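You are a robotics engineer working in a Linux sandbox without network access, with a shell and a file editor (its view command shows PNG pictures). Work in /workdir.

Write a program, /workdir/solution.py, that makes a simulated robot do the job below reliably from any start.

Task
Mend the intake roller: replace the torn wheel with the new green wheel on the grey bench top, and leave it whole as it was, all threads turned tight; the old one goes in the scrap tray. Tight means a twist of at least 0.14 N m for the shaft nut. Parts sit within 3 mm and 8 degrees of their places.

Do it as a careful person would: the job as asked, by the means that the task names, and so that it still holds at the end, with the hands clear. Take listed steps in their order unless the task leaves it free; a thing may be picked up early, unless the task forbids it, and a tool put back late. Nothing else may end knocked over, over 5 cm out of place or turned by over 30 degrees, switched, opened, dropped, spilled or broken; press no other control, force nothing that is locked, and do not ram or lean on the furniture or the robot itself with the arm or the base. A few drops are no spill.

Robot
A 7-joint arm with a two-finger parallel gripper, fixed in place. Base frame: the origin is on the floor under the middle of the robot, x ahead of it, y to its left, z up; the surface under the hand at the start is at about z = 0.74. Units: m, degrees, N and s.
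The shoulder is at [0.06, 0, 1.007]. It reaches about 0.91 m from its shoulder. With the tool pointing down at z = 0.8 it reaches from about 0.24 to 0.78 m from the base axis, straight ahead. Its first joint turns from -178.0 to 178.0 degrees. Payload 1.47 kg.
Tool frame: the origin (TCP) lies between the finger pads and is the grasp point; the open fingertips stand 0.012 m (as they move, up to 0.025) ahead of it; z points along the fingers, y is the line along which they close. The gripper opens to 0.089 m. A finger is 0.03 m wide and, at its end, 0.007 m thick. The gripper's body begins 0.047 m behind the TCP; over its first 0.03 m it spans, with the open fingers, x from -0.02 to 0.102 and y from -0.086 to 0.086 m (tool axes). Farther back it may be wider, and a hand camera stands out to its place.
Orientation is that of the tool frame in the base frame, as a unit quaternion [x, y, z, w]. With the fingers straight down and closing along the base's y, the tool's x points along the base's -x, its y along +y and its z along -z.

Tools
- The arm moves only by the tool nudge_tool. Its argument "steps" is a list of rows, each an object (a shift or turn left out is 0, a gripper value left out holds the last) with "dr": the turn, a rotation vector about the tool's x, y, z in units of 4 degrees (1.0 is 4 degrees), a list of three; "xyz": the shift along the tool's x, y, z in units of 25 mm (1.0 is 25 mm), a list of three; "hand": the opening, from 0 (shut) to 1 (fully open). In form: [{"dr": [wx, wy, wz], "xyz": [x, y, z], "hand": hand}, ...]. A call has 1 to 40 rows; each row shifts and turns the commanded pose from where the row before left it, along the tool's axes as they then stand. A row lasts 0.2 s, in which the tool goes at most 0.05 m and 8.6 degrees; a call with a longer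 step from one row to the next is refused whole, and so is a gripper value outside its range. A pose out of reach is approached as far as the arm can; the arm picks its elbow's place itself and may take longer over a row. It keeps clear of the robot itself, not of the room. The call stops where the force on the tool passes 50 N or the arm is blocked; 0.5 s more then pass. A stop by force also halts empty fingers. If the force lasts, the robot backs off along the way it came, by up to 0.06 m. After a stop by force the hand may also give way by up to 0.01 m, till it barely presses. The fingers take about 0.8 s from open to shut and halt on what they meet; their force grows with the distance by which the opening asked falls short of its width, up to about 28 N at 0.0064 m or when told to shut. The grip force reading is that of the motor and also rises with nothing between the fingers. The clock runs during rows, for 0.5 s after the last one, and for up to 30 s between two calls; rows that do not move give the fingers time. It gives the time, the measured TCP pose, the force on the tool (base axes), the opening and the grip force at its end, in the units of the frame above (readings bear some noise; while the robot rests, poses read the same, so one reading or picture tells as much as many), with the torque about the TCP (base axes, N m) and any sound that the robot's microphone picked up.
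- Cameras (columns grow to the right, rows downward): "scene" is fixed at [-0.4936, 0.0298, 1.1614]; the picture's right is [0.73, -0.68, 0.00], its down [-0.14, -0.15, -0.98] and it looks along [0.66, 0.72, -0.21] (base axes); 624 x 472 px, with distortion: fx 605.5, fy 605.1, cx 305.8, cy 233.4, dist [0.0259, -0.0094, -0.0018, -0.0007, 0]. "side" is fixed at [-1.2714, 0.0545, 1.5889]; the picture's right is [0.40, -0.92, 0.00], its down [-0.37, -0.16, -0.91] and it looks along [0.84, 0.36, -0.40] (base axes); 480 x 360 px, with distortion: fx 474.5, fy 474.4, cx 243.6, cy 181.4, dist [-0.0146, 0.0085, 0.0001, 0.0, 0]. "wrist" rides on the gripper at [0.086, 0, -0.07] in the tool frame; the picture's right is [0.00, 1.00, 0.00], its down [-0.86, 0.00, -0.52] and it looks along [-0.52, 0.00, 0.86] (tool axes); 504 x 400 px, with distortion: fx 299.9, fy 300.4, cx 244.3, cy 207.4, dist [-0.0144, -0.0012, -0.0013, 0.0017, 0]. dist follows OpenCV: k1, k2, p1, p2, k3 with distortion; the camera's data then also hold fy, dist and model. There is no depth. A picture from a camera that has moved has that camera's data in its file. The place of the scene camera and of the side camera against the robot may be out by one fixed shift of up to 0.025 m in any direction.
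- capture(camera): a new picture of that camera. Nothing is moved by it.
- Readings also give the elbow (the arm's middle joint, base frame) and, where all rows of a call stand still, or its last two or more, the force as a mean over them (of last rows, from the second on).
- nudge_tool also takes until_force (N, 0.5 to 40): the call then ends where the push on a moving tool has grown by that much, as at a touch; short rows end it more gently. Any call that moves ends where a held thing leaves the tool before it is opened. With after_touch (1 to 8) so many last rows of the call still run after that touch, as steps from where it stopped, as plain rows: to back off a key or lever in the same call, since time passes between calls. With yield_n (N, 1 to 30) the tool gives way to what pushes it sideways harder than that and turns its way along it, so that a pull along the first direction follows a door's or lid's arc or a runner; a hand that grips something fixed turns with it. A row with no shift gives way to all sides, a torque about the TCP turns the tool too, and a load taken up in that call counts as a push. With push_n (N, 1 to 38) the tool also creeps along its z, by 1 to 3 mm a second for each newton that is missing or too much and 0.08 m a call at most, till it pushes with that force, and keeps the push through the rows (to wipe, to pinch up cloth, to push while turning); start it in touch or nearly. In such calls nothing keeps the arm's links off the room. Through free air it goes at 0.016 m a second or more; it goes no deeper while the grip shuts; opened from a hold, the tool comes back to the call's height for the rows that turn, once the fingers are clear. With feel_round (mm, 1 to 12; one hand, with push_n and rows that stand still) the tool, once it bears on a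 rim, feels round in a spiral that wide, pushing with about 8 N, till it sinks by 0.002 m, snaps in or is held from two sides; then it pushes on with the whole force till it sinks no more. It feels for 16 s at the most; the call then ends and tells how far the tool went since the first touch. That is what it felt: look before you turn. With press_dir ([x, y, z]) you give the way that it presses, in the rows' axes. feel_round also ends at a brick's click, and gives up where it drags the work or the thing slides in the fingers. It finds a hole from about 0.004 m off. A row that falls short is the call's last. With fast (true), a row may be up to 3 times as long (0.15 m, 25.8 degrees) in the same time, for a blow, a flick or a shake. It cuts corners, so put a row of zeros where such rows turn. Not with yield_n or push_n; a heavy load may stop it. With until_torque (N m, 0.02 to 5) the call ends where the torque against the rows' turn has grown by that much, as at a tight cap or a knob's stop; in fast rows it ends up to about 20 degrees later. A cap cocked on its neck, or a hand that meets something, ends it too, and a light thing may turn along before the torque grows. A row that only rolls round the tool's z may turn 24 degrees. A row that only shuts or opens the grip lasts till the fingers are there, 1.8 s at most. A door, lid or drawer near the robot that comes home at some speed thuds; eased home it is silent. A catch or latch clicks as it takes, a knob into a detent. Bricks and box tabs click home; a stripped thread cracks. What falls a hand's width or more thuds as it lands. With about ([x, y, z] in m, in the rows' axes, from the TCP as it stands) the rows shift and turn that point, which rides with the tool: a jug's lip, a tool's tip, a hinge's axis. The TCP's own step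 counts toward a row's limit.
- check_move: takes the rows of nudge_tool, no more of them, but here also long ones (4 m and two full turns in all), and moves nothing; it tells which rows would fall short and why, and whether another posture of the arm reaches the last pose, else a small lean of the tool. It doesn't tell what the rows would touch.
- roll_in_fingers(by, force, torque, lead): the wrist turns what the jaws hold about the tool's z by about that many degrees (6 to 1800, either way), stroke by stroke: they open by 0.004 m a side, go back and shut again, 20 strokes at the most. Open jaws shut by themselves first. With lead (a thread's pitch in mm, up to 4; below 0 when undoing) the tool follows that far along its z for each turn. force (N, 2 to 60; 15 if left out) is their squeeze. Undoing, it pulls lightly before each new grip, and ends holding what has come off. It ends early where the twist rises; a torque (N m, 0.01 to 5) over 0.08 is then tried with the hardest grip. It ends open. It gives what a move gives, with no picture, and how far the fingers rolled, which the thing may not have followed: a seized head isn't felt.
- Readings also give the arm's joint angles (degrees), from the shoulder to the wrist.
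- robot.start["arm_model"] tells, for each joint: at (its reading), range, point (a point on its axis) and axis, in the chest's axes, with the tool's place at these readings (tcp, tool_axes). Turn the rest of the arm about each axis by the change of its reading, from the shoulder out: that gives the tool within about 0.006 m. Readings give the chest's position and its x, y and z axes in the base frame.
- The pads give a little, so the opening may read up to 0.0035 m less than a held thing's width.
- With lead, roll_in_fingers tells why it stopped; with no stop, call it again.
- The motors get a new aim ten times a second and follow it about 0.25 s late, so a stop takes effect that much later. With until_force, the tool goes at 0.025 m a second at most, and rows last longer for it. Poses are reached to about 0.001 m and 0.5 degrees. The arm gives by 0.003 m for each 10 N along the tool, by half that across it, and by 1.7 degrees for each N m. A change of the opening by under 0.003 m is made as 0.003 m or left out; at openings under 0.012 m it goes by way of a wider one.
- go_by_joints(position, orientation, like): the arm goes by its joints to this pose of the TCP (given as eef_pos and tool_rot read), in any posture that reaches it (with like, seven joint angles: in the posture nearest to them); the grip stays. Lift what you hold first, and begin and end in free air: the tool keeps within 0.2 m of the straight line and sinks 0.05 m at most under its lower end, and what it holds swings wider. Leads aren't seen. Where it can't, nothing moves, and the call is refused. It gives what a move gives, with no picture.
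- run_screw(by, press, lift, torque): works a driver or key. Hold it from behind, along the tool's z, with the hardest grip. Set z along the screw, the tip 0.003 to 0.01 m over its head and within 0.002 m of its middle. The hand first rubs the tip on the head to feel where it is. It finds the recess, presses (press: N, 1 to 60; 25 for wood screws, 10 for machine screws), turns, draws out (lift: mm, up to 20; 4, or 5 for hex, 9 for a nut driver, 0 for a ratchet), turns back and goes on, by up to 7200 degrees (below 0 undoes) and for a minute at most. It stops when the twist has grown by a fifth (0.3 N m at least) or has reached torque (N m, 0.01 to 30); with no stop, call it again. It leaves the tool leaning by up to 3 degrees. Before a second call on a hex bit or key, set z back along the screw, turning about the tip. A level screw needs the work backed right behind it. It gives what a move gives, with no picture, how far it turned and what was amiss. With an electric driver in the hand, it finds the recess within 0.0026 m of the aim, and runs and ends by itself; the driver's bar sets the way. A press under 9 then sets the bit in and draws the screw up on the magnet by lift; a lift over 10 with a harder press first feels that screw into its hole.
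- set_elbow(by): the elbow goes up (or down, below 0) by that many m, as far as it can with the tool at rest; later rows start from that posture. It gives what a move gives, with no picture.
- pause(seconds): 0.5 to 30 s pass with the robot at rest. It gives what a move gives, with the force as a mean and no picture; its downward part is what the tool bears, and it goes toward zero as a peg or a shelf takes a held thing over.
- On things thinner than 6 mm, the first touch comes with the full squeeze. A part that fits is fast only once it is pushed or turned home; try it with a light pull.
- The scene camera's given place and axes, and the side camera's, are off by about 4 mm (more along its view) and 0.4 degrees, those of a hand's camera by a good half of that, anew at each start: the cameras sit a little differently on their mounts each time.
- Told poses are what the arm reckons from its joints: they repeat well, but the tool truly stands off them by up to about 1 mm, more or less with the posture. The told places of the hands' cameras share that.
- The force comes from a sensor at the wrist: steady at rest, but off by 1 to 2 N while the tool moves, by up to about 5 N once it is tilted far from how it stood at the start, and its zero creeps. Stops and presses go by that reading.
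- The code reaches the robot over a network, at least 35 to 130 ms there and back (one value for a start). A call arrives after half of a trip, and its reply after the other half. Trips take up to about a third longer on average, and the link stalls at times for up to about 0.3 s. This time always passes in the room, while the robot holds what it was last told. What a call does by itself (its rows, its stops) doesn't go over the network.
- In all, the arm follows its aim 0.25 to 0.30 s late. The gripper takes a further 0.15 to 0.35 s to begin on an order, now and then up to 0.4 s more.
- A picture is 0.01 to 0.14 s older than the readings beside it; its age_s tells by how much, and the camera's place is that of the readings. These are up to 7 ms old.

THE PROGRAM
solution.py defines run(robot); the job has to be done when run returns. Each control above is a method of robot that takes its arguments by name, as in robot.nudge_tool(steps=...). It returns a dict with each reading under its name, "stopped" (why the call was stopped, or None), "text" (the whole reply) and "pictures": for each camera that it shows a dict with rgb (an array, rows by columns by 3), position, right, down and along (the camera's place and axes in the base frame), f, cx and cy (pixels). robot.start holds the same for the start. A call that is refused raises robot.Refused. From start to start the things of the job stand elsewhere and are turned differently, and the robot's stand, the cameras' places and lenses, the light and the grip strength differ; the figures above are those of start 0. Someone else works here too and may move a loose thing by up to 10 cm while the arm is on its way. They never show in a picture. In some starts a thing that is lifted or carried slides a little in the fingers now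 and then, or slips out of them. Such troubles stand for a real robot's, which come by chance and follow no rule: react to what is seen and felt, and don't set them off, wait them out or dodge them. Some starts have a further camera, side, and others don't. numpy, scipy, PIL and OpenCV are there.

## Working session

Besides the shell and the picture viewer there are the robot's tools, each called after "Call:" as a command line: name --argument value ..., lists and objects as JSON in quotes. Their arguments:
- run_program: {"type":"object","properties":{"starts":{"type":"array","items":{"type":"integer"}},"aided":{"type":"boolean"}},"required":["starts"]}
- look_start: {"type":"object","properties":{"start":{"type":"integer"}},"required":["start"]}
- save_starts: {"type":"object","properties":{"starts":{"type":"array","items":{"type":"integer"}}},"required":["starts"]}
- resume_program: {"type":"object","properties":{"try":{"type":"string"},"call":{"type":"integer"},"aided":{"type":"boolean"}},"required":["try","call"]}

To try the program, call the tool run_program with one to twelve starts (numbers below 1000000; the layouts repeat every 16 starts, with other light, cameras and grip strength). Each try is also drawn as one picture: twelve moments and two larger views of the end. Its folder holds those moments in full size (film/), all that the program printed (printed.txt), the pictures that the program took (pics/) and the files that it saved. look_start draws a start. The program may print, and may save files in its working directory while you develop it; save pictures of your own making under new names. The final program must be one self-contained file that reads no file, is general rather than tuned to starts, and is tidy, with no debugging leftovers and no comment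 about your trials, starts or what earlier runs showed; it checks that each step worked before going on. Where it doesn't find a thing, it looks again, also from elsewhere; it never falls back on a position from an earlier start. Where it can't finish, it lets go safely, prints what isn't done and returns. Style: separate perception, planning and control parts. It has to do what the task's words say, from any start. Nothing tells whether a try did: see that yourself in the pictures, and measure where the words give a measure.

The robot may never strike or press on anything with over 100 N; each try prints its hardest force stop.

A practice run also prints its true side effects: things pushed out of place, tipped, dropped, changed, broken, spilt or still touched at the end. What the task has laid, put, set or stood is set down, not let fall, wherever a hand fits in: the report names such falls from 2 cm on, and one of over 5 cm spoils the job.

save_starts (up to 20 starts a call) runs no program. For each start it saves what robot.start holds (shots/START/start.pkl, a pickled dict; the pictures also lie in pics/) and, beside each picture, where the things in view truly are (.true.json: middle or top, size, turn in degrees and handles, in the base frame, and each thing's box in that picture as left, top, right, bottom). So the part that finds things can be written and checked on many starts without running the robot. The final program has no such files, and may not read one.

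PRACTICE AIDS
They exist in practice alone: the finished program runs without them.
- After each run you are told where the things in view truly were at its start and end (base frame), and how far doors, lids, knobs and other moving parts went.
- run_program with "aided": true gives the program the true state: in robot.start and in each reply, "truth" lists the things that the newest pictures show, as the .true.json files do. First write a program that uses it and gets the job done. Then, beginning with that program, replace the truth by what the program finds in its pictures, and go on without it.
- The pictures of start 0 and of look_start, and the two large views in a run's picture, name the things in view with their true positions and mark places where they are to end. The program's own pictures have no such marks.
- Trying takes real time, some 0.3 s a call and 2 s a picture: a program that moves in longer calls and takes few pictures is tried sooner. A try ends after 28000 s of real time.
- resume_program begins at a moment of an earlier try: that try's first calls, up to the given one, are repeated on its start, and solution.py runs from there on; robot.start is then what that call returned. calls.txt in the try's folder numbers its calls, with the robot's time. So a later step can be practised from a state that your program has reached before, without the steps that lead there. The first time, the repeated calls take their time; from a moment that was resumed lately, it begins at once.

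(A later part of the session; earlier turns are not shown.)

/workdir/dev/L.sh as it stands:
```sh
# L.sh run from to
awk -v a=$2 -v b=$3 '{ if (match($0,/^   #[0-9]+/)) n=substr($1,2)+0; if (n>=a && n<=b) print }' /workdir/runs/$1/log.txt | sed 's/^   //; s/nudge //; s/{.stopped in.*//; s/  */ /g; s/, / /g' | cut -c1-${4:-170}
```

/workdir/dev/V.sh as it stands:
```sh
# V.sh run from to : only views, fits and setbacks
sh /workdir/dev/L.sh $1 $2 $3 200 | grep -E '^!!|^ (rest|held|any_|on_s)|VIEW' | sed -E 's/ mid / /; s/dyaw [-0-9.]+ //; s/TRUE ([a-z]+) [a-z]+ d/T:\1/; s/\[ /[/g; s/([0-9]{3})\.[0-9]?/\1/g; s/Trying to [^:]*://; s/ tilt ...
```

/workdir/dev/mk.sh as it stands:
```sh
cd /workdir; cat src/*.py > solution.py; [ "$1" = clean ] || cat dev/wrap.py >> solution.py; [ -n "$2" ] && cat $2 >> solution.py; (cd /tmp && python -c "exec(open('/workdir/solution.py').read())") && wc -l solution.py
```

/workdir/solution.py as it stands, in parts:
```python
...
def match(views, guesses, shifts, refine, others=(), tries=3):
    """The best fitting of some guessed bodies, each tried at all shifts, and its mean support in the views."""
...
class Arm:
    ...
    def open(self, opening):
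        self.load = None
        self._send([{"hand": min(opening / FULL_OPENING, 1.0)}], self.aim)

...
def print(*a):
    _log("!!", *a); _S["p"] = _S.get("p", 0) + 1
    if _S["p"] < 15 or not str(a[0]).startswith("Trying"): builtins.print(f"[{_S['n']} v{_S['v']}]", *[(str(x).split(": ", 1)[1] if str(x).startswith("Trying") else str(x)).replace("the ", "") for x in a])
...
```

```bash
cd /workdir && sh dev/V.sh 019_start56 0 700 | grep -E "NUT|!!" | cut -c1-250; echo ------; sh dev/V.sh 019_start57 0 700 | grep -E "NUT|!!" | cut -c1-250
```

```text
v11|!! INJECT nut [416 463 970]|!!  the part has left the fingers.
v13| any_ NUT [436 465 757] y-134 t16 s0.64 T:shaft [2.8 1.9 2.3] t0
v14| any_ NUT [436 465 753] y-0 t0 s0.58 T:shaft [2.1 1.1 -1.3] t0
v15| any_ NUT [436 465 755] y-152 t6 s0.57 T:shaft [2.1 1.1 0.6] t0
v23| held SPACER [436 277 796] y128 t0 s0.53 slid [-3.2 0.1 3.8] [2.2 -0.1 -3.7] T:hex [-0.2 -0.6 -1.5] t0|!! INJECT upper spacer [430 272 794]|!!  the part has left the fingers.
v24| rest COLLAR [324 458 746] y-155 t0 s0.58 T:shaft [1.4 0.5 0.2] t0| rest NUT [435 465 754] y-1 t3 s0.61 T:shaft [1.9 1.8 -0.1] t0| any_ SPACER [439 278 750] y5 t0 s0.68 T:hex [1.1 0.8 0.2] t0
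v27| rest TRAY [606 303 760] y76 t0 s0.66 T:scrap [1.4 -0.1 0.5] t0|!! INJECT middle wheel [476 450 919]|!!  the part has left the fingers.
v33| rest WHEEL [530 541 750] y69 t0 s0.57 T:green [0.6 0.1 -0.2] t0|!! INJECT new wheel [535 336 969]|!!  the part has left the fingers.
v34| rest TORN_WHEEL [607 305 755] y-139 t0 s0.40 T:torn [1.7 0.4 0.5] t0| rest SPACER [439 278 750] y5 t0 s0.56 T:hex [1.1 0.7 0.6] t0| rest COLLAR [324 458 746] y-150 t0 s0.59 T:shaft [1.4 0.5 0.2] t0| rest NUT [435 465 755 ] y-0 t3 s0.59 T:shaft [
v40| rest WHEEL [560 148 765] y17 t90 s0.55 T:green [0.1 -0.9 0.3] t90|!!  the new wheel needs a new grip.
v45| rest WHEEL [324 308 751] y28 t0 s0.58 T:green [0.2 0.2 0.1] t0|!!  the new wheel needs a new grip.
v58| rest NUT [435 465 755 ] y-0 t3 s0.60 T:shaft [1.8 1.5 -0. ] t0
v59| rest NUT [434 464 755 ] y-0 t3 s0.46 T:shaft [0.7 0.6 0. ] t0
v61| held NUT [323 457 799] y68 t3 s0.53 slid [0.5 0.1 -0.9] [-0.4 -2.6 0.4] T:shaft [0.3 0.2 1.1] t3
v62| rest NUT [323 458 747] y68 t0 s0.53 T:shaft [0.4 0.5 0.8] t0|!!  the nut needs a new grip.
v63| rest NUT [324 458 747] y68 t0 s0.60 T:shaft [1.2 0.9 0.8] t0
v64| rest NUT [323 458 747] y68 t0 s0.59 T:shaft [0.7 0.3 0.9] t0
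v65| held NUT [435 405 951] y-133 t29 s0.37 slid [-1.2 0. 0.9] [-0. -1.3 0. ] T:shaft [-0.2 -0.2 -1.2] t31
v68| on_s NUT [484 458 915] y135 t1 s0.62 T:shaft [1.7 0.7 3.5] t0|!! The roller is mended.|
------
v12| held None s0.00 |!!  the part has left the fingers.
v13| any_ NUT [579 -197 752] y-76 t16 s0.60 T:shaft [-1.8 1.9 5.4] t180| any_ NUT [448 106 755 ] y-151 t90 s0.20 T:shaft [-133 305 8. ] t180
v14| any_ NUT [580 -199 748] y-0 t0 s0.56 T:shaft [-0.1 -0.7 1.8] t180
v15| any_ NUT [581 -199 748] y-0 t180 s0.49 T:shaft [0.3 -0.5 1.9] t180
v25| rest TRAY [365 -609 761] y15 t0 s0.66 T:scrap [0.4 -0.3 1.6] t0|!! INJECT middle wheel [361 -599 826]|!!  the part has left the fingers.
v35| held WHEEL [471 -299 950] y73 t0 s0.56 slid [-0.5 -0. 0.4] [-0.2 0.4 0.3] T:green [-0.8 0.5 0.9] t0|!! INJECT new wheel [524 -332 971]|!!  the part has left the fingers.
v39| rest SPACER [476 -171 751] y112 t0 s0.01 T:hex [59.7 -18. 1.2] t0|!!  the upper spacer is no longer as it was.
v40| rest WHEEL [574 -92.7 752 ] y131 t0 s0.49 T:green [1.5 0.3 1. ] t0| rest COLLAR [376 -377 747] y83 t0 s0.56 T:shaft [1.3 -0.8 1.3] t0| rest NUT [581 -199 749 ] y-0 t180 s0.52 T:shaft [0.6 -0.2 2. ] t180| any_ SPACER [591 -439 751] y126 t90 s0.17
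v44| held SPACER [472 -298 947] y-18 t1 s0.45 slid [-1.8 0. 1.1] [-2.1 -0.5 3.4] T:hex [-1. 1.1 -0.1] t0|!! INJECT upper spacer [520 -336 970]|!!  the part has left the fingers.
v46| rest WHEEL [574 -93.3 751] y132 t0 s0.54 T:green [1.4 -0.3 0.9] t0| rest COLLAR [375 -377 747] y88 t0 s0.57 T:shaft [0.8 -0.4 1.3] t0| rest NUT [580 -199 749 ] y-0 t180 s0.48 T:shaft [-0.2 -0.5 2. ] t180| any_ SPACER [361 -546 757] y47 t13 s0.17
v50| held SPACER [473 -299 947] y11 t0 s0.52 slid [-0.8 -0.1 0.8] [-1.6 -0.2 2.6] T:hex [-0.8 0.5 0.4] t180|!! INJECT upper spacer [524 -332 959]|!!  the part has left the fingers.
v59| rest NUT [581 -199 749 ] y-0 t180 s0.44 T:shaft [0.6 -0.1 2. ] t180
v60| rest NUT [580 -198 749 ] y0 t180 s0.47 T:shaft [-0.7 0.2 2. ] t180
v62| held NUT [387 -420 805] y168 t93 s0.51 slid [-1. -0. 1.8] [-0.2 2.9 0.1] T:shaft [-0. 0.1 0.9] t93
v63| rest NUT [391 -423 755] y169 t90 s0.47 T:shaft [1.4 -0.1 1.2] t90|!!  the nut needs a new grip.
v64| rest NUT [390 -423 755] y170 t90 s0.34 T:shaft [0.6 -0.7 1.2] t90
v65| rest NUT [389 -423 755] y169 t90 s0.55 T:shaft [-0.9 -0.2 1.3] t90
v67| held NUT [389 -422 801] y142 t1 s0.45 slid [0.8 0.1 -0.9] [0.2 1. 0.4] T:shaft [2.1 -1. 1.6] t1
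v68| rest NUT [385 -422 748] y143 t0 s0.81 T:shaft [1.6 -0.5 1.9] t0|!!  the nut needs a new grip.
v69| rest NUT [384 -422 748] y143 t0 s0.61 T:shaft [0.6 -0.5 1.9] t0
v70| rest NUT [384 -422 748] y143 t0 s0.65 T:shaft [0.8 -0.4 1.9] t0
v71| held NUT [472 -300 955] y144 t33 s0.51 slid [1.3 -0. -1.6] [0. 1.9 0.2] T:shaft [0.5 -0. 3.9] t31
v74| on_s NUT [529 -342 916] y45 t1 s0.62 T:shaft [1.8 -1.3 4.1] t0|!! The roller is mended.|
```

```bash
cd /workdir && sh dev/L.sh 019_start56 462 492 150
```

```text
#462 t794.7 n5 [372.3 387.8 970.6] [-0.4 31. ] F [-0.8 0.0 -0.3] Tz -0.08 op 35.5 0.0 
 VIEW v58
 rest NUT mid [435.8 465.5 755. ] yaw -0 tilt 3 s0.60 TRUE shaft nut d [ 1.8 1.5 -0. ] dyaw -13.0 tilt 0
> pick_up nut
#466 t798.9 n1 [373.2 387.4 970.2] [-0. 30.9] F [-0.8 -0.2 -0.4] Tz -0.06 op 43.7 0.0 
#467 t801.4 n9 [429.3 466.4 970.6] [-60.5 45. ] F [-1.1 0.1 -0.1] Tz 0.02 op 43.7 0.1 
#468 t803.0 n5 [428.8 467. 833.7] [-60.5 45.2] F [-0.6 0.0 0.1] Tz 0.01 op 43.7 0.2 
 VIEW v59
 rest NUT mid [434.7 464.6 755. ] yaw -0 tilt 3 s0.46 TRUE shaft nut d [0.7 0.6 0. ] dyaw -13.0 tilt 0
#471 t807.6 n13 f5 [427.9 465.3 784. ] [-60.5 45.1] F [-0.1 0.0 0.1] Tz 0.0 op 43.7 0.1 
#472 t809.0 n1 [427.9 465.3 784.2] [-60.5 45.1] F [0.0 0.2 0.2] Tz -0.02 op 27.8 27.9 
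#473 t810.9 n6 [427.8 464.9 834.8] [-60.4 45.1] F [-0.6 0.2 -0.6] Tz -0.02 op 27.8 27.6 
> start_nut
> regrip nut
#474 t812.7 n5 [428.1 464.7 969.8] [-60.4 45.1] F [-0.3 0.2 -1.0] Tz -0.02 op 27.8 28.2 
#475 t815.8 n12 [272.6 371. 969.8] [-0.3 30.9] F [-0.5 0.3 -0.9] Tz -0.07 op 27.8 28.0 
 VIEW v60
> set_down nut
#479 t819.1 n4 [320.4 452.5 970.6] [-0.1 42.4] F [-0.4 -0.2 -0.7] Tz -0.07 op 27.8 27.8 
#480 t820.8 n5 [320.7 452.6 826.7] [ 0.1 42.6] F [-0.8 -0.1 -0.8] Tz -0.1 op 27.8 27.7 
 VIEW v61
 held NUT mid [323.3 457.2 799.1] yaw 68 tilt 3 s0.53 slid [ 0.5 0.1 -0.9] [-0.4 -2.6 0.4] TRUE shaft nut d [0.3 0.2 1.1] dyaw -13.7 tilt 3
#483 t823.2 n1 [319.5 451.6 825.3] [-0. 45.2] F [-0.6 0.0 -0.9] Tz -0.08 op 27.8 27.9 
#484 t826.2 n12 f5 [319.8 452.1 781.6] [-0. 45.2] F [-1.1 0.1 -0.7] Tz -0.13 op 27.8 28.0 
#485 t828.4 n26 f3.5 [319.8 452.5 776.8] [-0.1 45.2] F [-0.8 -0.1 0.1] Tz -0.11 op 27.8 27.6 row 7: TOUCH 
#488 t831.6 n1 [319.8 452.5 776.8] [-0.1 45.2] F [-0.7 -0.3 0.0] Tz -0.08 op 35.9 0.1 
#489 t833.5 n6 [319.2 451.9 826.8] [-0.1 45.2] F [-1.2 -0.2 0.0] Tz -0.14 op 35.9 0.1 
 VIEW v62
 rest NUT mid [323.4 458.5 747.8] yaw 68 tilt 0 s0.53 TRUE shaft nut d [0.4 0.5 0.8] dyaw -13.8 tilt 0
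< set_down True
!! Trying to screw the nut on tight: the nut needs a new grip.
> back_off
#492 t836.2 n1 [319.2 452.2 826.9] [-0.1 45.2] F [-1.0 -0.3 -0.2] Tz -0.12 op 40.0 0.0 
```

```bash
cd /workdir && sh dev/mk.sh clean && awk 'length>120 {print FILENAME": "FNR": "length}' solution.py; python -m pyflakes solution.py 2>&1 | head; python -m pycodestyle --max-line-length=120 solution.py 2>&1 | head -20; python - <<'E'
import ast,re
src=open('solution.py').read()
t=ast.parse(src)
names=set()
for n in ast.walk(t):
    if isinstance(n,(ast.FunctionDef,ast.ClassDef)): names.add(n.name)
    if isinstance(n,ast.Assign):
        for x in n.targets:
            for y in ast.walk(x):
                if isinstance(y,ast.Name) and y.id.isupper(): names.add(y.id)
                if isinstance(y,ast.Attribute): names.add(y.attr)
for n in sorted(names):
    if len(re.findall(r'\b'+n+r'\b',src))<2: print('unused',n)
L=src.split('\n')
for i,l in enumerate(L):
    if re.match(r'(def|class|@dataclass|# ====)',l) and i>2 and not L[i-1].startswith(('@','#')):
        if not (L[i-1]=='' and L[i-2]=='' and L[i-3]!=''): print('blank',i+1,l)
E
grep -n "#" solution.py | grep -v "# ===" | cut -c1-150
```

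```text
1925 solution.py
python3.13: No module named pyflakes
python3.13: No module named pycodestyle
unused LEVEL
unused __matmul__
blank 22 # ======================================================================
blank 313 # ======================================================================
blank 964 # ======================================================================
blank 1187 class Setback(Exception):
blank 1568 class Handler:
23:# Geometry and models
187:HEX_BORE = 0.0067       # half the bore's width across its flats; a flat faces each part's x
263:FLOORS = {PLATE: PLATE.height, TRAY: TRAY_FLOOR}    # what a part can lie on besides the bench
264:TWO_FACED = (WHEEL, TORN_WHEEL, NUT)                # these look different upside down
268:SEATS = (0.030, 0.046, 0.068, 0.088, 0.110, 0.1295, 0.1512, 0.1651)   # their feet above the bench
269:HEX_TOP = 0.161         # where the shaft's hexagon gives way to the threaded stud
276:WRIST_BACK, WRIST_ASIDE = 0.247, 0.076      # from the TCP to the middle of the wrist, along and across the tool
305:HAND_BOXES = np.array([[[-0.025, -0.050, -0.080], [0.025, 0.050, -0.046]],     # palm
306:                       [[-0.033, -0.053, -0.125], [0.033, 0.053, -0.080]],     # body
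307:                       [[-0.040, -0.050, -0.290], [0.040, 0.050, -0.125]],     # flange and wrist
308:                       [[-0.058, -0.018, -0.125], [-0.030, 0.018, -0.085]],    # box on the back
309:                       [[0.073, -0.015, -0.105], [0.108, 0.015, -0.066]],      # camera
310:                       [[0.030, -0.008, -0.135], [0.085, 0.008, -0.090]]])     # its bracket
314:# Perception
317:SURE = 0.26                                 # the least support of a fit that is believed
318:ROUGHNESS = {NUT: 0.42, TORN_WHEEL: 0.2}    # the support that knurls and tears cost in a view from the side
965:# Planning
968:WORK_TILT = 31.0    # so leant, the hand lets the shaft pass before its palm, and its camera looks straight down
969:TILTS = (-30, -15, 0, 10, 20, WORK_TILT, 45, 60)    # close to the bench; from end to end they make a quarter turn
970:TRAVEL = 0.23       # TCP above the bench: a held part clears the whole roller
972:HOVER = 0.05        # above a grasp: the fingertips clear all that lies loose
973:TIP_GAP = 0.0025    # between the fingertips and what a part rests on
974:SIDE_GAP = 0.008    # between each open pad and a part that is to be taken
975:FREE_GAP = 0.004    # and one that has been let go
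1184:# Control
1200:    UNFOLDED = (0, 0, 110, 0, 45, 0)    # the joints after the first
1201:    SQUEEZE = 0.012     # asked of the fingers beyond a part's width: their full force
1208:        self.load = None    # the width of the held part
1388:        self.things = {}        # name: the body as last known
1389:        self.missing = set()    # names of those that are no longer there
1390:        self.fallen = set()     # and of those that have slipped from the fingers
1391:        self.doubted = []       # places where a find was not borne out
1392:        self.held = None        # the held part's name
1393:        self.in_hand = None     # and its body in the tool frame
1565:# The job
1721:    STROKE = 250.0      # of the wrist on the nut, between two grips
1722:    TIGHT = 0.22        # N m; the task asks for 0.14 at least
```

```bash
cd /workdir && sed -i '/^LEVEL = /d' src/a_geometry.py && sh dev/mk.sh clean && sed -n 588,600p solution.py && sed -n 1374,1384p solution.py && cp -r src dev/src_020 && cp solution.py dev/solution_020.py
```

```text
1924 solution.py
                terms.append(np.sign(gaps) * scale * np.sqrt(weights * np.log1p((gaps / scale) ** 2)))
            return np.concatenate(terms)

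        x = least_squares(misfit, x, max_nfev=12, ftol=1e-4).x
    return x * spreads


LOOK_ALIKE = {"green": ["green"], "blue": ["blue"], "gold": ["brass"], "brass": ["gold"],
              "dark": ["dark", "dull"], "dull": ["dark", "dull"]}


def grid(half, step, first=X, second=Y):
    """Offsets on a square grid along two axes."""
        if self.opening > width + 0.002 or self.readings["finger_force"] < 10:
            self.rest()
        self.load = width if abs(self.opening - width) < 0.004 else None
        return self.load is not None


class Scout:
    """Takes the wrist camera to where it can see, and keeps track of the things of the job."""

    def __init__(self, arm):
        self.arm = arm
```

Call:
run_program --starts '[100,101,102,103,104,105,106,107,108,109,110,111]'

```text
start 100: the program ran to its end; ended at 687 s after 414 calls; force stops 0; side effects: none; picture: runs/020_start100/film.png
truly, at the start (base frame, m): roller pulley middle [0.665, 0.182, 0.778], turned -90.0 degrees; green wheel middle [0.665, 0.182, 0.797], turned -90.0 degrees; hex spacer middle [0.665, 0.183, 0.818], turned -90.0 degrees; green wheel middle [0.628, 0.018, 0.751], turned -46.0 degrees; hex spacer middle [0.665, 0.183, 0.86], turned -90.0 degrees; green wheel middle [0.665, 0.183, 0.88], turned -90.0 degrees; shaft collar middle [0.665, 0.183, 0.897], turned -90.0 degrees; shaft nut middle [0.665, 0.183, 0.912], turned -90.0 degrees; torn wheel middle [0.665, 0.183, 0.839], turned -90.0 degrees; scrap tray top [0.613, -0.121, 0.744], turned -69.0 degrees; scrap tray middle [0.613, -0.121, 0.76], turned -69.0 degrees
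truly, at the end (base frame, m): roller pulley middle [0.665, 0.183, 0.778], turned -90.0 degrees; green wheel middle [0.665, 0.183, 0.797], turned -90.0 degrees; hex spacer middle [0.665, 0.183, 0.818], turned -90.0 degrees; green wheel middle [0.665, 0.183, 0.839], turned -30.0 degrees; hex spacer middle [0.665, 0.182, 0.859], turned -90.0 degrees; green wheel middle [0.665, 0.182, 0.88], turned -90.0 degrees; shaft collar middle [0.665, 0.183, 0.897], turned -90.0 degrees; shaft nut middle [0.665, 0.183, 0.912], turned 4.0 degrees; torn wheel middle [0.612, -0.121, 0.755], turned -84.0 degrees; scrap tray top [0.613, -0.121, 0.744], turned -69.0 degrees; intake roller leaflet middle [0.91, 0.249, 0.873], turned -97.0 degrees; guard nut middle [0.64, 0.471, 0.758], turned -90.0 degrees; scrap tray middle [0.613, -0.121, 0.76], turned -69.0 degrees; guard nut middle [0.64, 0.521, 0.758], turned -90.0 degrees; fuse guard middle [0.716, 0.546, 0.763], turned -90.0 degrees; guard board middle [0.68, 0.546, 0.751], turned -90.0 degrees
The roller is mended.

start 101: the program ran to its end; ended at 770 s after 449 calls; force stops 0; side effects: none; picture: runs/020_start101/film.png
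truly, at the start (base frame, m): roller pulley middle [0.483, 0.458, 0.778], turned -45.0 degrees; green wheel middle [0.483, 0.458, 0.797], turned -45.0 degrees; hex spacer middle [0.483, 0.458, 0.818], turned -45.0 degrees; green wheel middle [0.382, 0.503, 0.751], turned -24.0 degrees; hex spacer middle [0.483, 0.458, 0.86], turned -45.0 degrees; green wheel middle [0.483, 0.458, 0.88], turned -45.0 degrees; shaft collar middle [0.483, 0.458, 0.897], turned -45.0 degrees; shaft nut middle [0.483, 0.458, 0.912], turned -45.0 degrees; torn wheel middle [0.483, 0.458, 0.839], turned -45.0 degrees; scrap tray top [0.635, 0.227, 0.744], turned 4.0 degrees
truly, at the end (base frame, m): roller pulley middle [0.483, 0.458, 0.778], turned -45.0 degrees; green wheel middle [0.483, 0.458, 0.797], turned -45.0 degrees; hex spacer middle [0.483, 0.458, 0.818], turned -45.0 degrees; green wheel middle [0.483, 0.458, 0.839], turned 15.0 degrees; hex spacer middle [0.483, 0.458, 0.859], turned -103.0 degrees; green wheel middle [0.482, 0.458, 0.88], turned -45.0 degrees; shaft collar middle [0.483, 0.458, 0.897], turned -46.0 degrees; shaft nut middle [0.483, 0.458, 0.912], turned 44.0 degrees; torn wheel middle [0.635, 0.227, 0.755], turned -85.0 degrees; scrap tray top [0.636, 0.227, 0.744], turned 4.0 degrees; intake roller leaflet middle [0.638, 0.564, 0.873], turned -53.0 degrees; scrap tray middle [0.636, 0.227, 0.76], turned 4.0 degrees; guard nut middle [0.261, 0.645, 0.758], turned -45.0 degrees; guard nut middle [0.225, 0.68, 0.758], turned -45.0 degrees; fuse guard middle [0.261, 0.751, 0.763], turned -45.0 degrees; guard board middle [0.236, 0.726, 0.751], turned -45.0 degrees
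Trying to put on the upper spacer: the fingers did not close on the upper spacer.
The roller is mended.

start 102: the program ran to its end; ended at 721 s after 424 calls; force stops 0; side effects: none; picture: runs/020_start102/film.png
truly, at the start (base frame, m): roller pulley middle [0.387, -0.483, 0.778], turned -135.0 degrees; green wheel middle [0.387, -0.483, 0.797], turned -135.0 degrees; hex spacer middle [0.387, -0.483, 0.818], turned -135.0 degrees; green wheel middle [0.347, -0.617, 0.751], turned 27.0 degrees; hex spacer middle [0.387, -0.483, 0.86], turned -135.0 degrees; green wheel middle [0.387, -0.483, 0.88], turned -135.0 degrees; shaft collar middle [0.387, -0.483, 0.897], turned -135.0 degrees; shaft nut middle [0.387, -0.483, 0.912], turned -135.0 degrees; torn wheel middle [0.387, -0.483, 0.839], turned -135.0 degrees
truly, at the end (base frame, m): roller pulley middle [0.387, -0.483, 0.778], turned -135.0 degrees; green wheel middle [0.387, -0.483, 0.797], turned -135.0 degrees; hex spacer middle [0.387, -0.483, 0.818], turned -135.0 degrees; green wheel middle [0.387, -0.483, 0.839], turned 45.0 degrees; hex spacer middle [0.387, -0.483, 0.86], turned -135.0 degrees; green wheel middle [0.387, -0.483, 0.88], turned -135.0 degrees; shaft collar middle [0.387, -0.483, 0.897], turned -133.0 degrees; shaft nut middle [0.387, -0.483, 0.912], turned -42.0 degrees; torn wheel middle [0.21, -0.73, 0.755], turned -117.0 degrees; intake roller leaflet middle [0.655, -0.612, 0.873], turned -135.0 degrees; guard nut middle [0.574, -0.261, 0.758], turned -135.0 degrees; scrap tray middle [0.21, -0.73, 0.76], turned -126.0 degrees; guard nut middle [0.609, -0.225, 0.758], turned -135.0 degrees; fuse guard middle [0.681, -0.261, 0.763], turned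 -135.0 degrees; guard board middle [0.655, -0.236, 0.751], turned -135.0 degrees; white standoff middle [0.645, -0.19, 0.768], turned -135.0 degrees
The roller is mended.

start 103: the program ran to its end; ended at 736 s after 423 calls; force stops 0; side effects: none; picture: runs/020_start103/film.png
truly, at the start (base frame, m): roller pulley middle [0.665, 0.183, 0.778], turned -90.0 degrees; green wheel middle [0.665, 0.183, 0.797], turned -90.0 degrees; hex spacer middle [0.665, 0.183, 0.818], turned -90.0 degrees; green wheel middle [0.767, 0.14, 0.751], turned 34.0 degrees; hex spacer middle [0.665, 0.183, 0.86], turned -90.0 degrees; green wheel middle [0.665, 0.183, 0.88], turned -90.0 degrees; shaft collar middle [0.665, 0.183, 0.897], turned -90.0 degrees; shaft nut middle [0.665, 0.183, 0.912], turned -90.0 degrees; torn wheel middle [0.665, 0.183, 0.839], turned -90.0 degrees; scrap tray top [0.65, -0.129, 0.744], turned -57.0 degrees
truly, at the end (base frame, m): roller pulley middle [0.665, 0.183, 0.778], turned -90.0 degrees; green wheel middle [0.665, 0.183, 0.797], turned -90.0 degrees; hex spacer middle [0.665, 0.183, 0.818], turned -90.0 degrees; green wheel middle [0.665, 0.183, 0.839], turned -30.0 degrees; hex spacer middle [0.665, 0.183, 0.86], turned -90.0 degrees; green wheel middle [0.665, 0.183, 0.88], turned -90.0 degrees; shaft collar middle [0.665, 0.183, 0.897], turned -91.0 degrees; shaft nut middle [0.665, 0.183, 0.912], turned 3.0 degrees; torn wheel middle [0.651, -0.13, 0.755], turned -74.0 degrees; scrap tray top [0.65, -0.129, 0.744], turned -57.0 degrees; intake roller leaflet middle [0.962, 0.233, 0.873], turned -94.0 degrees; guard nut middle [0.64, 0.472, 0.758], turned -90.0 degrees; scrap tray middle [0.65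, -0.129, 0.76], turned -57.0 degrees; guard nut middle [0.64, 0.522, 0.758], turned -90.0 degrees; fuse guard middle [0.716, 0.547, 0.763], turned -90.0 degrees; guard board middle [0.68, 0.547, 0.751], turned -90.0 degrees
The roller is mended.

start 104: the program ran to its end; ended at 778 s after 450 calls; force stops 0; side effects: none; picture: runs/020_start104/film.png
truly, at the start (base frame, m): roller pulley middle [0.483, 0.458, 0.778], turned -45.0 degrees; green wheel middle [0.483, 0.458, 0.797], turned -45.0 degrees; hex spacer middle [0.483, 0.458, 0.818], turned -45.0 degrees; green wheel middle [0.53, 0.541, 0.751], turned -51.0 degrees; hex spacer middle [0.483, 0.458, 0.86], turned -45.0 degrees; green wheel middle [0.483, 0.458, 0.88], turned -45.0 degrees; shaft collar middle [0.483, 0.458, 0.897], turned -45.0 degrees; shaft nut middle [0.483, 0.458, 0.912], turned -45.0 degrees; torn wheel middle [0.483, 0.458, 0.839], turned -45.0 degrees; scrap tray top [0.605, 0.304, 0.744], turned 76.0 degrees
truly, at the end (base frame, m): roller pulley middle [0.483, 0.458, 0.778], turned -45.0 degrees; green wheel middle [0.483, 0.458, 0.797], turned -45.0 degrees; hex spacer middle [0.483, 0.458, 0.818], turned -45.0 degrees; green wheel middle [0.483, 0.458, 0.839], turned -45.0 degrees; hex spacer middle [0.482, 0.458, 0.859], turned -45.0 degrees; green wheel middle [0.483, 0.458, 0.88], turned -45.0 degrees; shaft collar middle [0.483, 0.458, 0.897], turned -44.0 degrees; shaft nut middle [0.483, 0.458, 0.912], turned 44.0 degrees; torn wheel middle [0.605, 0.304, 0.755], turned -18.0 degrees; scrap tray top [0.606, 0.304, 0.744], turned 76.0 degrees; scrap tray middle [0.606, 0.304, 0.76], turned 76.0 degrees; intake roller leaflet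 middle [0.649, 0.67, 0.873], turned -51.0 degrees; guard nut middle [0.261, 0.645, 0.758], turned -45.0 degrees; guard nut middle [0.225, 0.68, 0.758], turned -45.0 degrees; fuse guard middle [0.261, 0.751, 0.763], turned -45.0 degrees; guard board middle [0.236, 0.726, 0.751], turned -45.0 degrees
Trying to put on the new wheel: the new wheel needs a new grip.
The roller is mended.

start 105: the program ran to its end; ended at 693 s after 420 calls; force stops 0; side effects: none; picture: runs/020_start105/film.png
truly, at the start (base frame, m): roller pulley middle [0.528, -0.341, 0.778], turned -135.0 degrees; green wheel middle [0.528, -0.341, 0.797], turned -135.0 degrees; hex spacer middle [0.528, -0.341, 0.818], turned -135.0 degrees; green wheel middle [0.438, -0.464, 0.751], turned -1.0 degrees; hex spacer middle [0.528, -0.341, 0.86], turned -135.0 degrees; green wheel middle [0.528, -0.341, 0.88], turned -135.0 degrees; shaft collar middle [0.528, -0.341, 0.897], turned -135.0 degrees; shaft nut middle [0.528, -0.341, 0.912], turned -135.0 degrees; torn wheel middle [0.528, -0.341, 0.839], turned -135.0 degrees; scrap tray top [0.365, -0.609, 0.744], turned -165.0 degrees
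truly, at the end (base frame, m): roller pulley middle [0.528, -0.342, 0.778], turned -135.0 degrees; green wheel middle [0.528, -0.342, 0.797], turned -135.0 degrees; hex spacer middle [0.528, -0.342, 0.818], turned -135.0 degrees; green wheel middle [0.528, -0.342, 0.839], turned -15.0 degrees; hex spacer middle [0.528, -0.341, 0.859], turned -134.0 degrees; green wheel middle [0.529, -0.341, 0.88], turned -135.0 degrees; shaft collar middle [0.528, -0.341, 0.897], turned -136.0 degrees; shaft nut middle [0.528, -0.341, 0.912], turned -51.0 degrees; torn wheel middle [0.365, -0.61, 0.755], turned -172.0 degrees; scrap tray top [0.365, -0.61, 0.744], turned -165.0 degrees; intake roller leaflet middle [0.726, -0.485, 0.873], turned -136.0 degrees; guard nut middle [0.715, -0.119, 0.758], turned -135.0 degrees; scrap tray middle [0.365, -0.61, 0.76], turned -165.0 degrees; guard nut middle [0.751, -0.084, 0.758], turned -135.0 degrees; fuse guard middle [0.822, -0.12, 0.763], turned -135.0 degrees; guard board middle [0.797, -0.095, 0.751], turned -135.0 degrees
The roller is mended.

start 106: the program ran to its end; ended at 721 s after 436 calls; force stops 0; side effects: none; picture: runs/020_start106/film.png
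truly, at the start (base frame, m): roller pulley middle [0.599, -0.341, 0.778], turned -135.0 degrees; green wheel middle [0.599, -0.341, 0.797], turned -135.0 degrees; hex spacer middle [0.599, -0.341, 0.818], turned -135.0 degrees; green wheel middle [0.529, -0.479, 0.751], turned -18.0 degrees; hex spacer middle [0.599, -0.341, 0.86], turned -135.0 degrees; green wheel middle [0.599, -0.341, 0.88], turned -135.0 degrees; shaft collar middle [0.599, -0.341, 0.897], turned -135.0 degrees; shaft nut middle [0.599, -0.341, 0.912], turned -135.0 degrees; torn wheel middle [0.599, -0.341, 0.839], turned -135.0 degrees; scrap tray top [0.425, -0.556, 0.744], turned -143.0 degrees
truly, at the end (base frame, m): roller pulley middle [0.599, -0.341, 0.778], turned -135.0 degrees; green wheel middle [0.599, -0.341, 0.797], turned -135.0 degrees; hex spacer middle [0.599, -0.341, 0.818], turned -135.0 degrees; green wheel middle [0.599, -0.341, 0.839], turned -75.0 degrees; hex spacer middle [0.599, -0.341, 0.859], turned -136.0 degrees; green wheel middle [0.599, -0.341, 0.88], turned -135.0 degrees; shaft collar middle [0.599, -0.341, 0.897], turned -135.0 degrees; shaft nut middle [0.599, -0.341, 0.912], turned -50.0 degrees; torn wheel middle [0.425, -0.556, 0.755], turned -154.0 degrees; scrap tray top [0.425, -0.557, 0.744], turned -143.0 degrees; intake roller leaflet middle [0.728, -0.629, 0.873], turned -136.0 degrees; scrap tray middle [0.425, -0.557, 0.76], turned -143.0 degrees; guard nut middle [0.786, -0.119, 0.758], turned -135.0 degrees; guard nut middle [0.821, -0.084, 0.758], turned -135.0 degrees; fuse guard middle [0.893, -0.12, 0.763], turned -135.0 degrees; guard board middle [0.867, -0.095, 0.751], turned -135.0 degrees
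Trying to put on the new wheel: the fingers did not close on the new wheel.
The roller is mended.

start 107: the program ran to its end; ended at 761 s after 429 calls; force stops 0; side effects: none; picture: runs/020_start107/film.png
truly, at the start (base frame, m): roller pulley middle [0.458, -0.483, 0.778], turned -135.0 degrees; green wheel middle [0.458, -0.483, 0.797], turned -135.0 degrees; hex spacer middle [0.458, -0.483, 0.818], turned -135.0 degrees; green wheel middle [0.438, -0.602, 0.751], turned 124.0 degrees; hex spacer middle [0.458, -0.483, 0.86], turned -135.0 degrees; green wheel middle [0.458, -0.483, 0.88], turned -135.0 degrees; shaft collar middle [0.458, -0.483, 0.897], turned -135.0 degrees; shaft nut middle [0.458, -0.483, 0.912], turned -135.0 degrees; torn wheel middle [0.458, -0.483, 0.839], turned -135.0 degrees
truly, at the end (base frame, m): roller pulley middle [0.458, -0.483, 0.778], turned -135.0 degrees; green wheel middle [0.458, -0.483, 0.797], turned -135.0 degrees; hex spacer middle [0.458, -0.483, 0.818], turned -135.0 degrees; green wheel middle [0.458, -0.483, 0.839], turned 105.0 degrees; hex spacer middle [0.458, -0.483, 0.859], turned -135.0 degrees; green wheel middle [0.458, -0.483, 0.88], turned -135.0 degrees; shaft collar middle [0.458, -0.483, 0.897], turned -135.0 degrees; shaft nut middle [0.458, -0.483, 0.912], turned -46.0 degrees; torn wheel middle [0.239, -0.743, 0.755], turned -116.0 degrees; intake roller leaflet middle [0.604, -0.69, 0.873], turned -139.0 degrees; guard nut middle [0.644, -0.261, 0.758], turned -135.0 degrees; guard nut middle [0.68, -0.225, 0.758], turned -135.0 degrees; scrap tray middle [0.24, -0.744, 0.76], turned -120.0 degrees; fuse guard middle [0.751, -0.261, 0.763], turned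 -135.0 degrees; guard board middle [0.726, -0.236, 0.751], turned -135.0 degrees; white standoff middle [0.715, -0.19, 0.768], turned -135.0 degrees
The roller is mended.

start 108: the program ran to its end; ended at 724 s after 433 calls; force stops 0; side effects: none; picture: runs/020_start108/film.png
truly, at the start (base frame, m): roller pulley middle [0.412, 0.529, 0.778], turned -45.0 degrees; green wheel middle [0.412, 0.529, 0.797], turned -45.0 degrees; hex spacer middle [0.412, 0.529, 0.818], turned -45.0 degrees; green wheel middle [0.512, 0.441, 0.751], turned -66.0 degrees; hex spacer middle [0.412, 0.529, 0.86], turned -45.0 degrees; green wheel middle [0.412, 0.529, 0.88], turned -45.0 degrees; shaft collar middle [0.412, 0.529, 0.897], turned -45.0 degrees; shaft nut middle [0.412, 0.529, 0.912], turned -45.0 degrees; torn wheel middle [0.412, 0.529, 0.839], turned -45.0 degrees; scrap tray top [0.607, 0.269, 0.744], turned -73.0 degrees
truly, at the end (base frame, m): roller pulley middle [0.412, 0.529, 0.778], turned -45.0 degrees; green wheel middle [0.412, 0.529, 0.797], turned -45.0 degrees; hex spacer middle [0.412, 0.529, 0.818], turned -45.0 degrees; green wheel middle [0.412, 0.529, 0.839], turned -45.0 degrees; hex spacer middle [0.412, 0.529, 0.859], turned -45.0 degrees; green wheel middle [0.412, 0.529, 0.88], turned -45.0 degrees; shaft collar middle [0.412, 0.529, 0.897], turned -46.0 degrees; shaft nut middle [0.412, 0.529, 0.912], turned 44.0 degrees; torn wheel middle [0.607, 0.27, 0.755], turned -85.0 degrees; scrap tray top [0.607, 0.269, 0.744], turned -73.0 degrees; intake roller leaflet middle [0.538, 0.677, 0.873], turned -42.0 degrees; guard nut middle [0.19, 0.715, 0.758], turned -45.0 degrees; scrap tray middle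 [0.607, 0.269, 0.76], turned -73.0 degrees; guard nut middle [0.155, 0.751, 0.758], turned -45.0 degrees; fuse guard middle [0.191, 0.822, 0.763], turned -45.0 degrees; guard board middle [0.165, 0.797, 0.751], turned -45.0 degrees
The roller is mended.

start 109: the program ran to its end; ended at 715 s after 414 calls; force stops 0; side effects: none; picture: runs/020_start109/film.png
truly, at the start (base frame, m): roller pulley middle [0.387, -0.553, 0.778], turned -135.0 degrees; green wheel middle [0.387, -0.553, 0.797], turned -135.0 degrees; hex spacer middle [0.387, -0.553, 0.818], turned -135.0 degrees; green wheel middle [0.395, -0.707, 0.751], turned 88.0 degrees; hex spacer middle [0.387, -0.553, 0.86], turned -135.0 degrees; green wheel middle [0.387, -0.553, 0.88], turned -135.0 degrees; shaft collar middle [0.387, -0.553, 0.897], turned -135.0 degrees; shaft nut middle [0.387, -0.553, 0.912], turned -135.0 degrees; torn wheel middle [0.387, -0.553, 0.839], turned -135.0 degrees
truly, at the end (base frame, m): roller pulley middle [0.387, -0.554, 0.778], turned -135.0 degrees; green wheel middle [0.387, -0.554, 0.797], turned -135.0 degrees; hex spacer middle [0.387, -0.554, 0.818], turned -135.0 degrees; green wheel middle [0.387, -0.554, 0.839], turned 105.0 degrees; hex spacer middle [0.387, -0.554, 0.859], turned -134.0 degrees; green wheel middle [0.387, -0.554, 0.88], turned -134.0 degrees; shaft collar middle [0.387, -0.554, 0.897], turned -135.0 degrees; shaft nut middle [0.387, -0.553, 0.912], turned -43.0 degrees; torn wheel middle [0.146, -0.72, 0.755], turned 167.0 degrees; intake roller leaflet middle [0.558, -0.833, 0.873], turned -139.0 degrees; guard nut middle [0.574, -0.331, 0.758], turned -135.0 degrees; scrap tray middle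 [0.147, -0.719, 0.76], turned -117.0 degrees; guard nut middle [0.609, -0.296, 0.758], turned -135.0 degrees; fuse guard middle [0.681, -0.332, 0.763], turned -135.0 degrees; guard board middle [0.655, -0.307, 0.751], turned -135.0 degrees; white standoff middle [0.644, -0.261, 0.768], turned -135.0 degrees
The roller is mended.

start 110: the program ran to its end; ended at 735 s after 428 calls; force stops 0; side effects: none; picture: runs/020_start110/film.png
truly, at the start (base frame, m): roller pulley middle [0.529, -0.412, 0.778], turned -135.0 degrees; green wheel middle [0.529, -0.412, 0.797], turned -135.0 degrees; hex spacer middle [0.529, -0.412, 0.818], turned -135.0 degrees; green wheel middle [0.383, -0.546, 0.751], turned -144.0 degrees; hex spacer middle [0.529, -0.412, 0.86], turned -135.0 degrees; green wheel middle [0.529, -0.412, 0.88], turned -135.0 degrees; shaft collar middle [0.529, -0.412, 0.897], turned -135.0 degrees; shaft nut middle [0.529, -0.412, 0.912], turned -135.0 degrees; torn wheel middle [0.529, -0.412, 0.839], turned -135.0 degrees; scrap tray top [0.353, -0.706, 0.744], turned -147.0 degrees
truly, at the end (base frame, m): roller pulley middle [0.529, -0.412, 0.778], turned -135.0 degrees; green wheel middle [0.529, -0.412, 0.797], turned -135.0 degrees; hex spacer middle [0.529, -0.412, 0.818], turned -135.0 degrees; green wheel middle [0.529, -0.412, 0.839], turned -135.0 degrees; hex spacer middle [0.529, -0.412, 0.86], turned -135.0 degrees; green wheel middle [0.529, -0.412, 0.881], turned -135.0 degrees; shaft collar middle [0.529, -0.412, 0.898], turned -135.0 degrees; shaft nut middle [0.529, -0.412, 0.912], turned -45.0 degrees; torn wheel middle [0.353, -0.706, 0.755], turned -151.0 degrees; scrap tray top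 [0.354, -0.706, 0.744], turned -147.0 degrees; intake roller leaflet middle [0.778, -0.627, 0.873], turned -135.0 degrees; guard nut middle [0.715, -0.19, 0.758], turned -135.0 degrees; guard nut middle [0.751, -0.155, 0.758], turned -135.0 degrees; scrap tray middle [0.354, -0.706, 0.76], turned -147.0 degrees; fuse guard middle [0.822, -0.191, 0.763], turned -135.0 degrees; guard board middle [0.797, -0.165, 0.751], turned -135.0 degrees
The roller is mended.

start 111: the program ran to its end; ended at 657 s after 405 calls; force stops 0; side effects: none; picture: runs/020_start111/film.png
truly, at the start (base frame, m): roller pulley middle [0.599, -0.341, 0.778], turned -135.0 degrees; green wheel middle [0.599, -0.341, 0.797], turned -135.0 degrees; hex spacer middle [0.599, -0.341, 0.818], turned -135.0 degrees; green wheel middle [0.713, -0.384, 0.751], turned -149.0 degrees; hex spacer middle [0.599, -0.341, 0.86], turned -135.0 degrees; green wheel middle [0.599, -0.341, 0.88], turned -135.0 degrees; shaft collar middle [0.599, -0.341, 0.897], turned -135.0 degrees; shaft nut middle [0.599, -0.341, 0.912], turned -135.0 degrees; torn wheel middle [0.599, -0.341, 0.839], turned -135.0 degrees; scrap tray top [0.426, -0.435, 0.744], turned -166.0 degrees
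truly, at the end (base frame, m): roller pulley middle [0.599, -0.341, 0.778], turned -135.0 degrees; green wheel middle [0.599, -0.341, 0.797], turned -135.0 degrees; hex spacer middle [0.599, -0.341, 0.818], turned -135.0 degrees; green wheel middle [0.599, -0.341, 0.839], turned -135.0 degrees; hex spacer middle [0.599, -0.341, 0.86], turned -135.0 degrees; green wheel middle [0.599, -0.341, 0.88], turned -135.0 degrees; shaft collar middle [0.599, -0.341, 0.897], turned -133.0 degrees; shaft nut middle [0.599, -0.341, 0.912], turned -44.0 degrees; torn wheel middle [0.425, -0.436, 0.755], turned -177.0 degrees; scrap tray top [0.426, -0.435, 0.744], turned -166.0 degrees; scrap tray middle [0.426, -0.435, 0.76], turned -166.0 degrees; intake roller leaflet middle [0.795, -0.582, 0.873], turned -135.0 degrees; guard nut middle [0.786, -0.119, 0.758], turned -135.0 degrees; guard nut middle [0.821, -0.084, 0.758], turned -135.0 degrees; fuse guard middle [0.893, -0.12, 0.763], turned -135.0 degrees; guard board middle [0.867, -0.094, 0.751], turned -135.0 degrees
The roller is mended.
```

View /workdir/runs/020_start101/film.png

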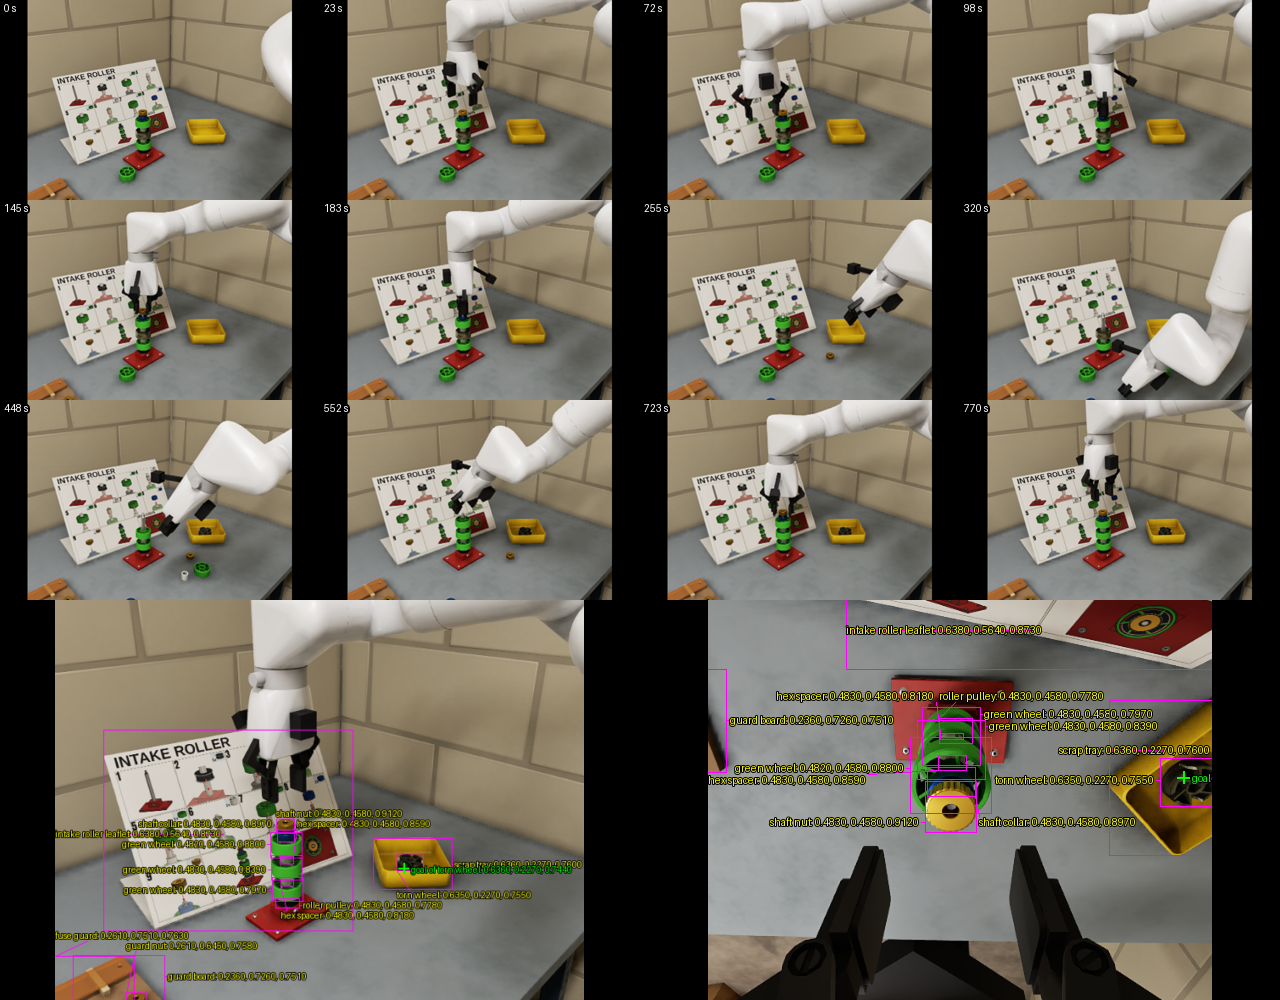

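```bash
cd /workdir && ls runs/020_start101 runs/020_start101/film && tail -60 runs/020_start101/calls.txt | cut -c1-200
```

```text
runs/020_start101:
calls.txt
film
film.png
pics
printed.txt
solution.py

runs/020_start101/film:
00_0s.png
01_23s.png
02_72s.png
03_98s.png
04_145s.png
05_183s.png
06_255s.png
07_320s.png
08_448s.png
09_552s.png
10_723s.png
11_770s.png
390 677.5 s nudge_tool
391 680.9 s nudge_tool
392 681.7 s nudge_tool
393 683.1 s nudge_tool
394 686.4 s nudge_tool
395 687.6 s nudge_tool
396 690.8 s nudge_tool
397 691.7 s nudge_tool
398 692.9 s nudge_tool
399 696.5 s nudge_tool
400 698.0 s nudge_tool
401 701.2 s nudge_tool
402 702.0 s nudge_tool
403 703.5 s nudge_tool
404 706.7 s nudge_tool
405 707.9 s nudge_tool
406 711.1 s nudge_tool
407 712.0 s nudge_tool
408 712.8 s nudge_tool
409 713.6 s nudge_tool
410 714.9 s nudge_tool
411 718.1 s nudge_tool
412 719.3 s nudge_tool
413 722.7 s nudge_tool
414 723.6 s nudge_tool
415 725.0 s nudge_tool
416 729.1 s nudge_tool
417 730.3 s nudge_tool
418 733.6 s nudge_tool
419 734.5 s nudge_tool
420 735.7 s nudge_tool
421 738.1 s nudge_tool
422 739.2 s pause
423 740.1 s go_by_joints
424 741.3 s nudge_tool
425 742.5 s nudge_tool
426 743.4 s nudge_tool
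427 744.8 s nudge_tool
428 745.8 s nudge_tool
429 746.8 s nudge_tool
430 747.9 s nudge_tool
431 748.9 s nudge_tool
432 749.9 s nudge_tool
433 751.0 s nudge_tool
434 752.0 s nudge_tool
435 753.0 s nudge_tool
436 754.1 s nudge_tool
437 755.1 s nudge_tool
438 756.3 s nudge_tool
439 758.2 s nudge_tool
440 760.9 s nudge_tool
441 762.0 s pause
442 762.1 s capture
443 763.2 s nudge_tool
444 764.3 s pause
445 764.4 s capture
446 766.1 s nudge_tool
447 768.7 s nudge_tool
448 769.8 s pause
449 769.9 s capture
```

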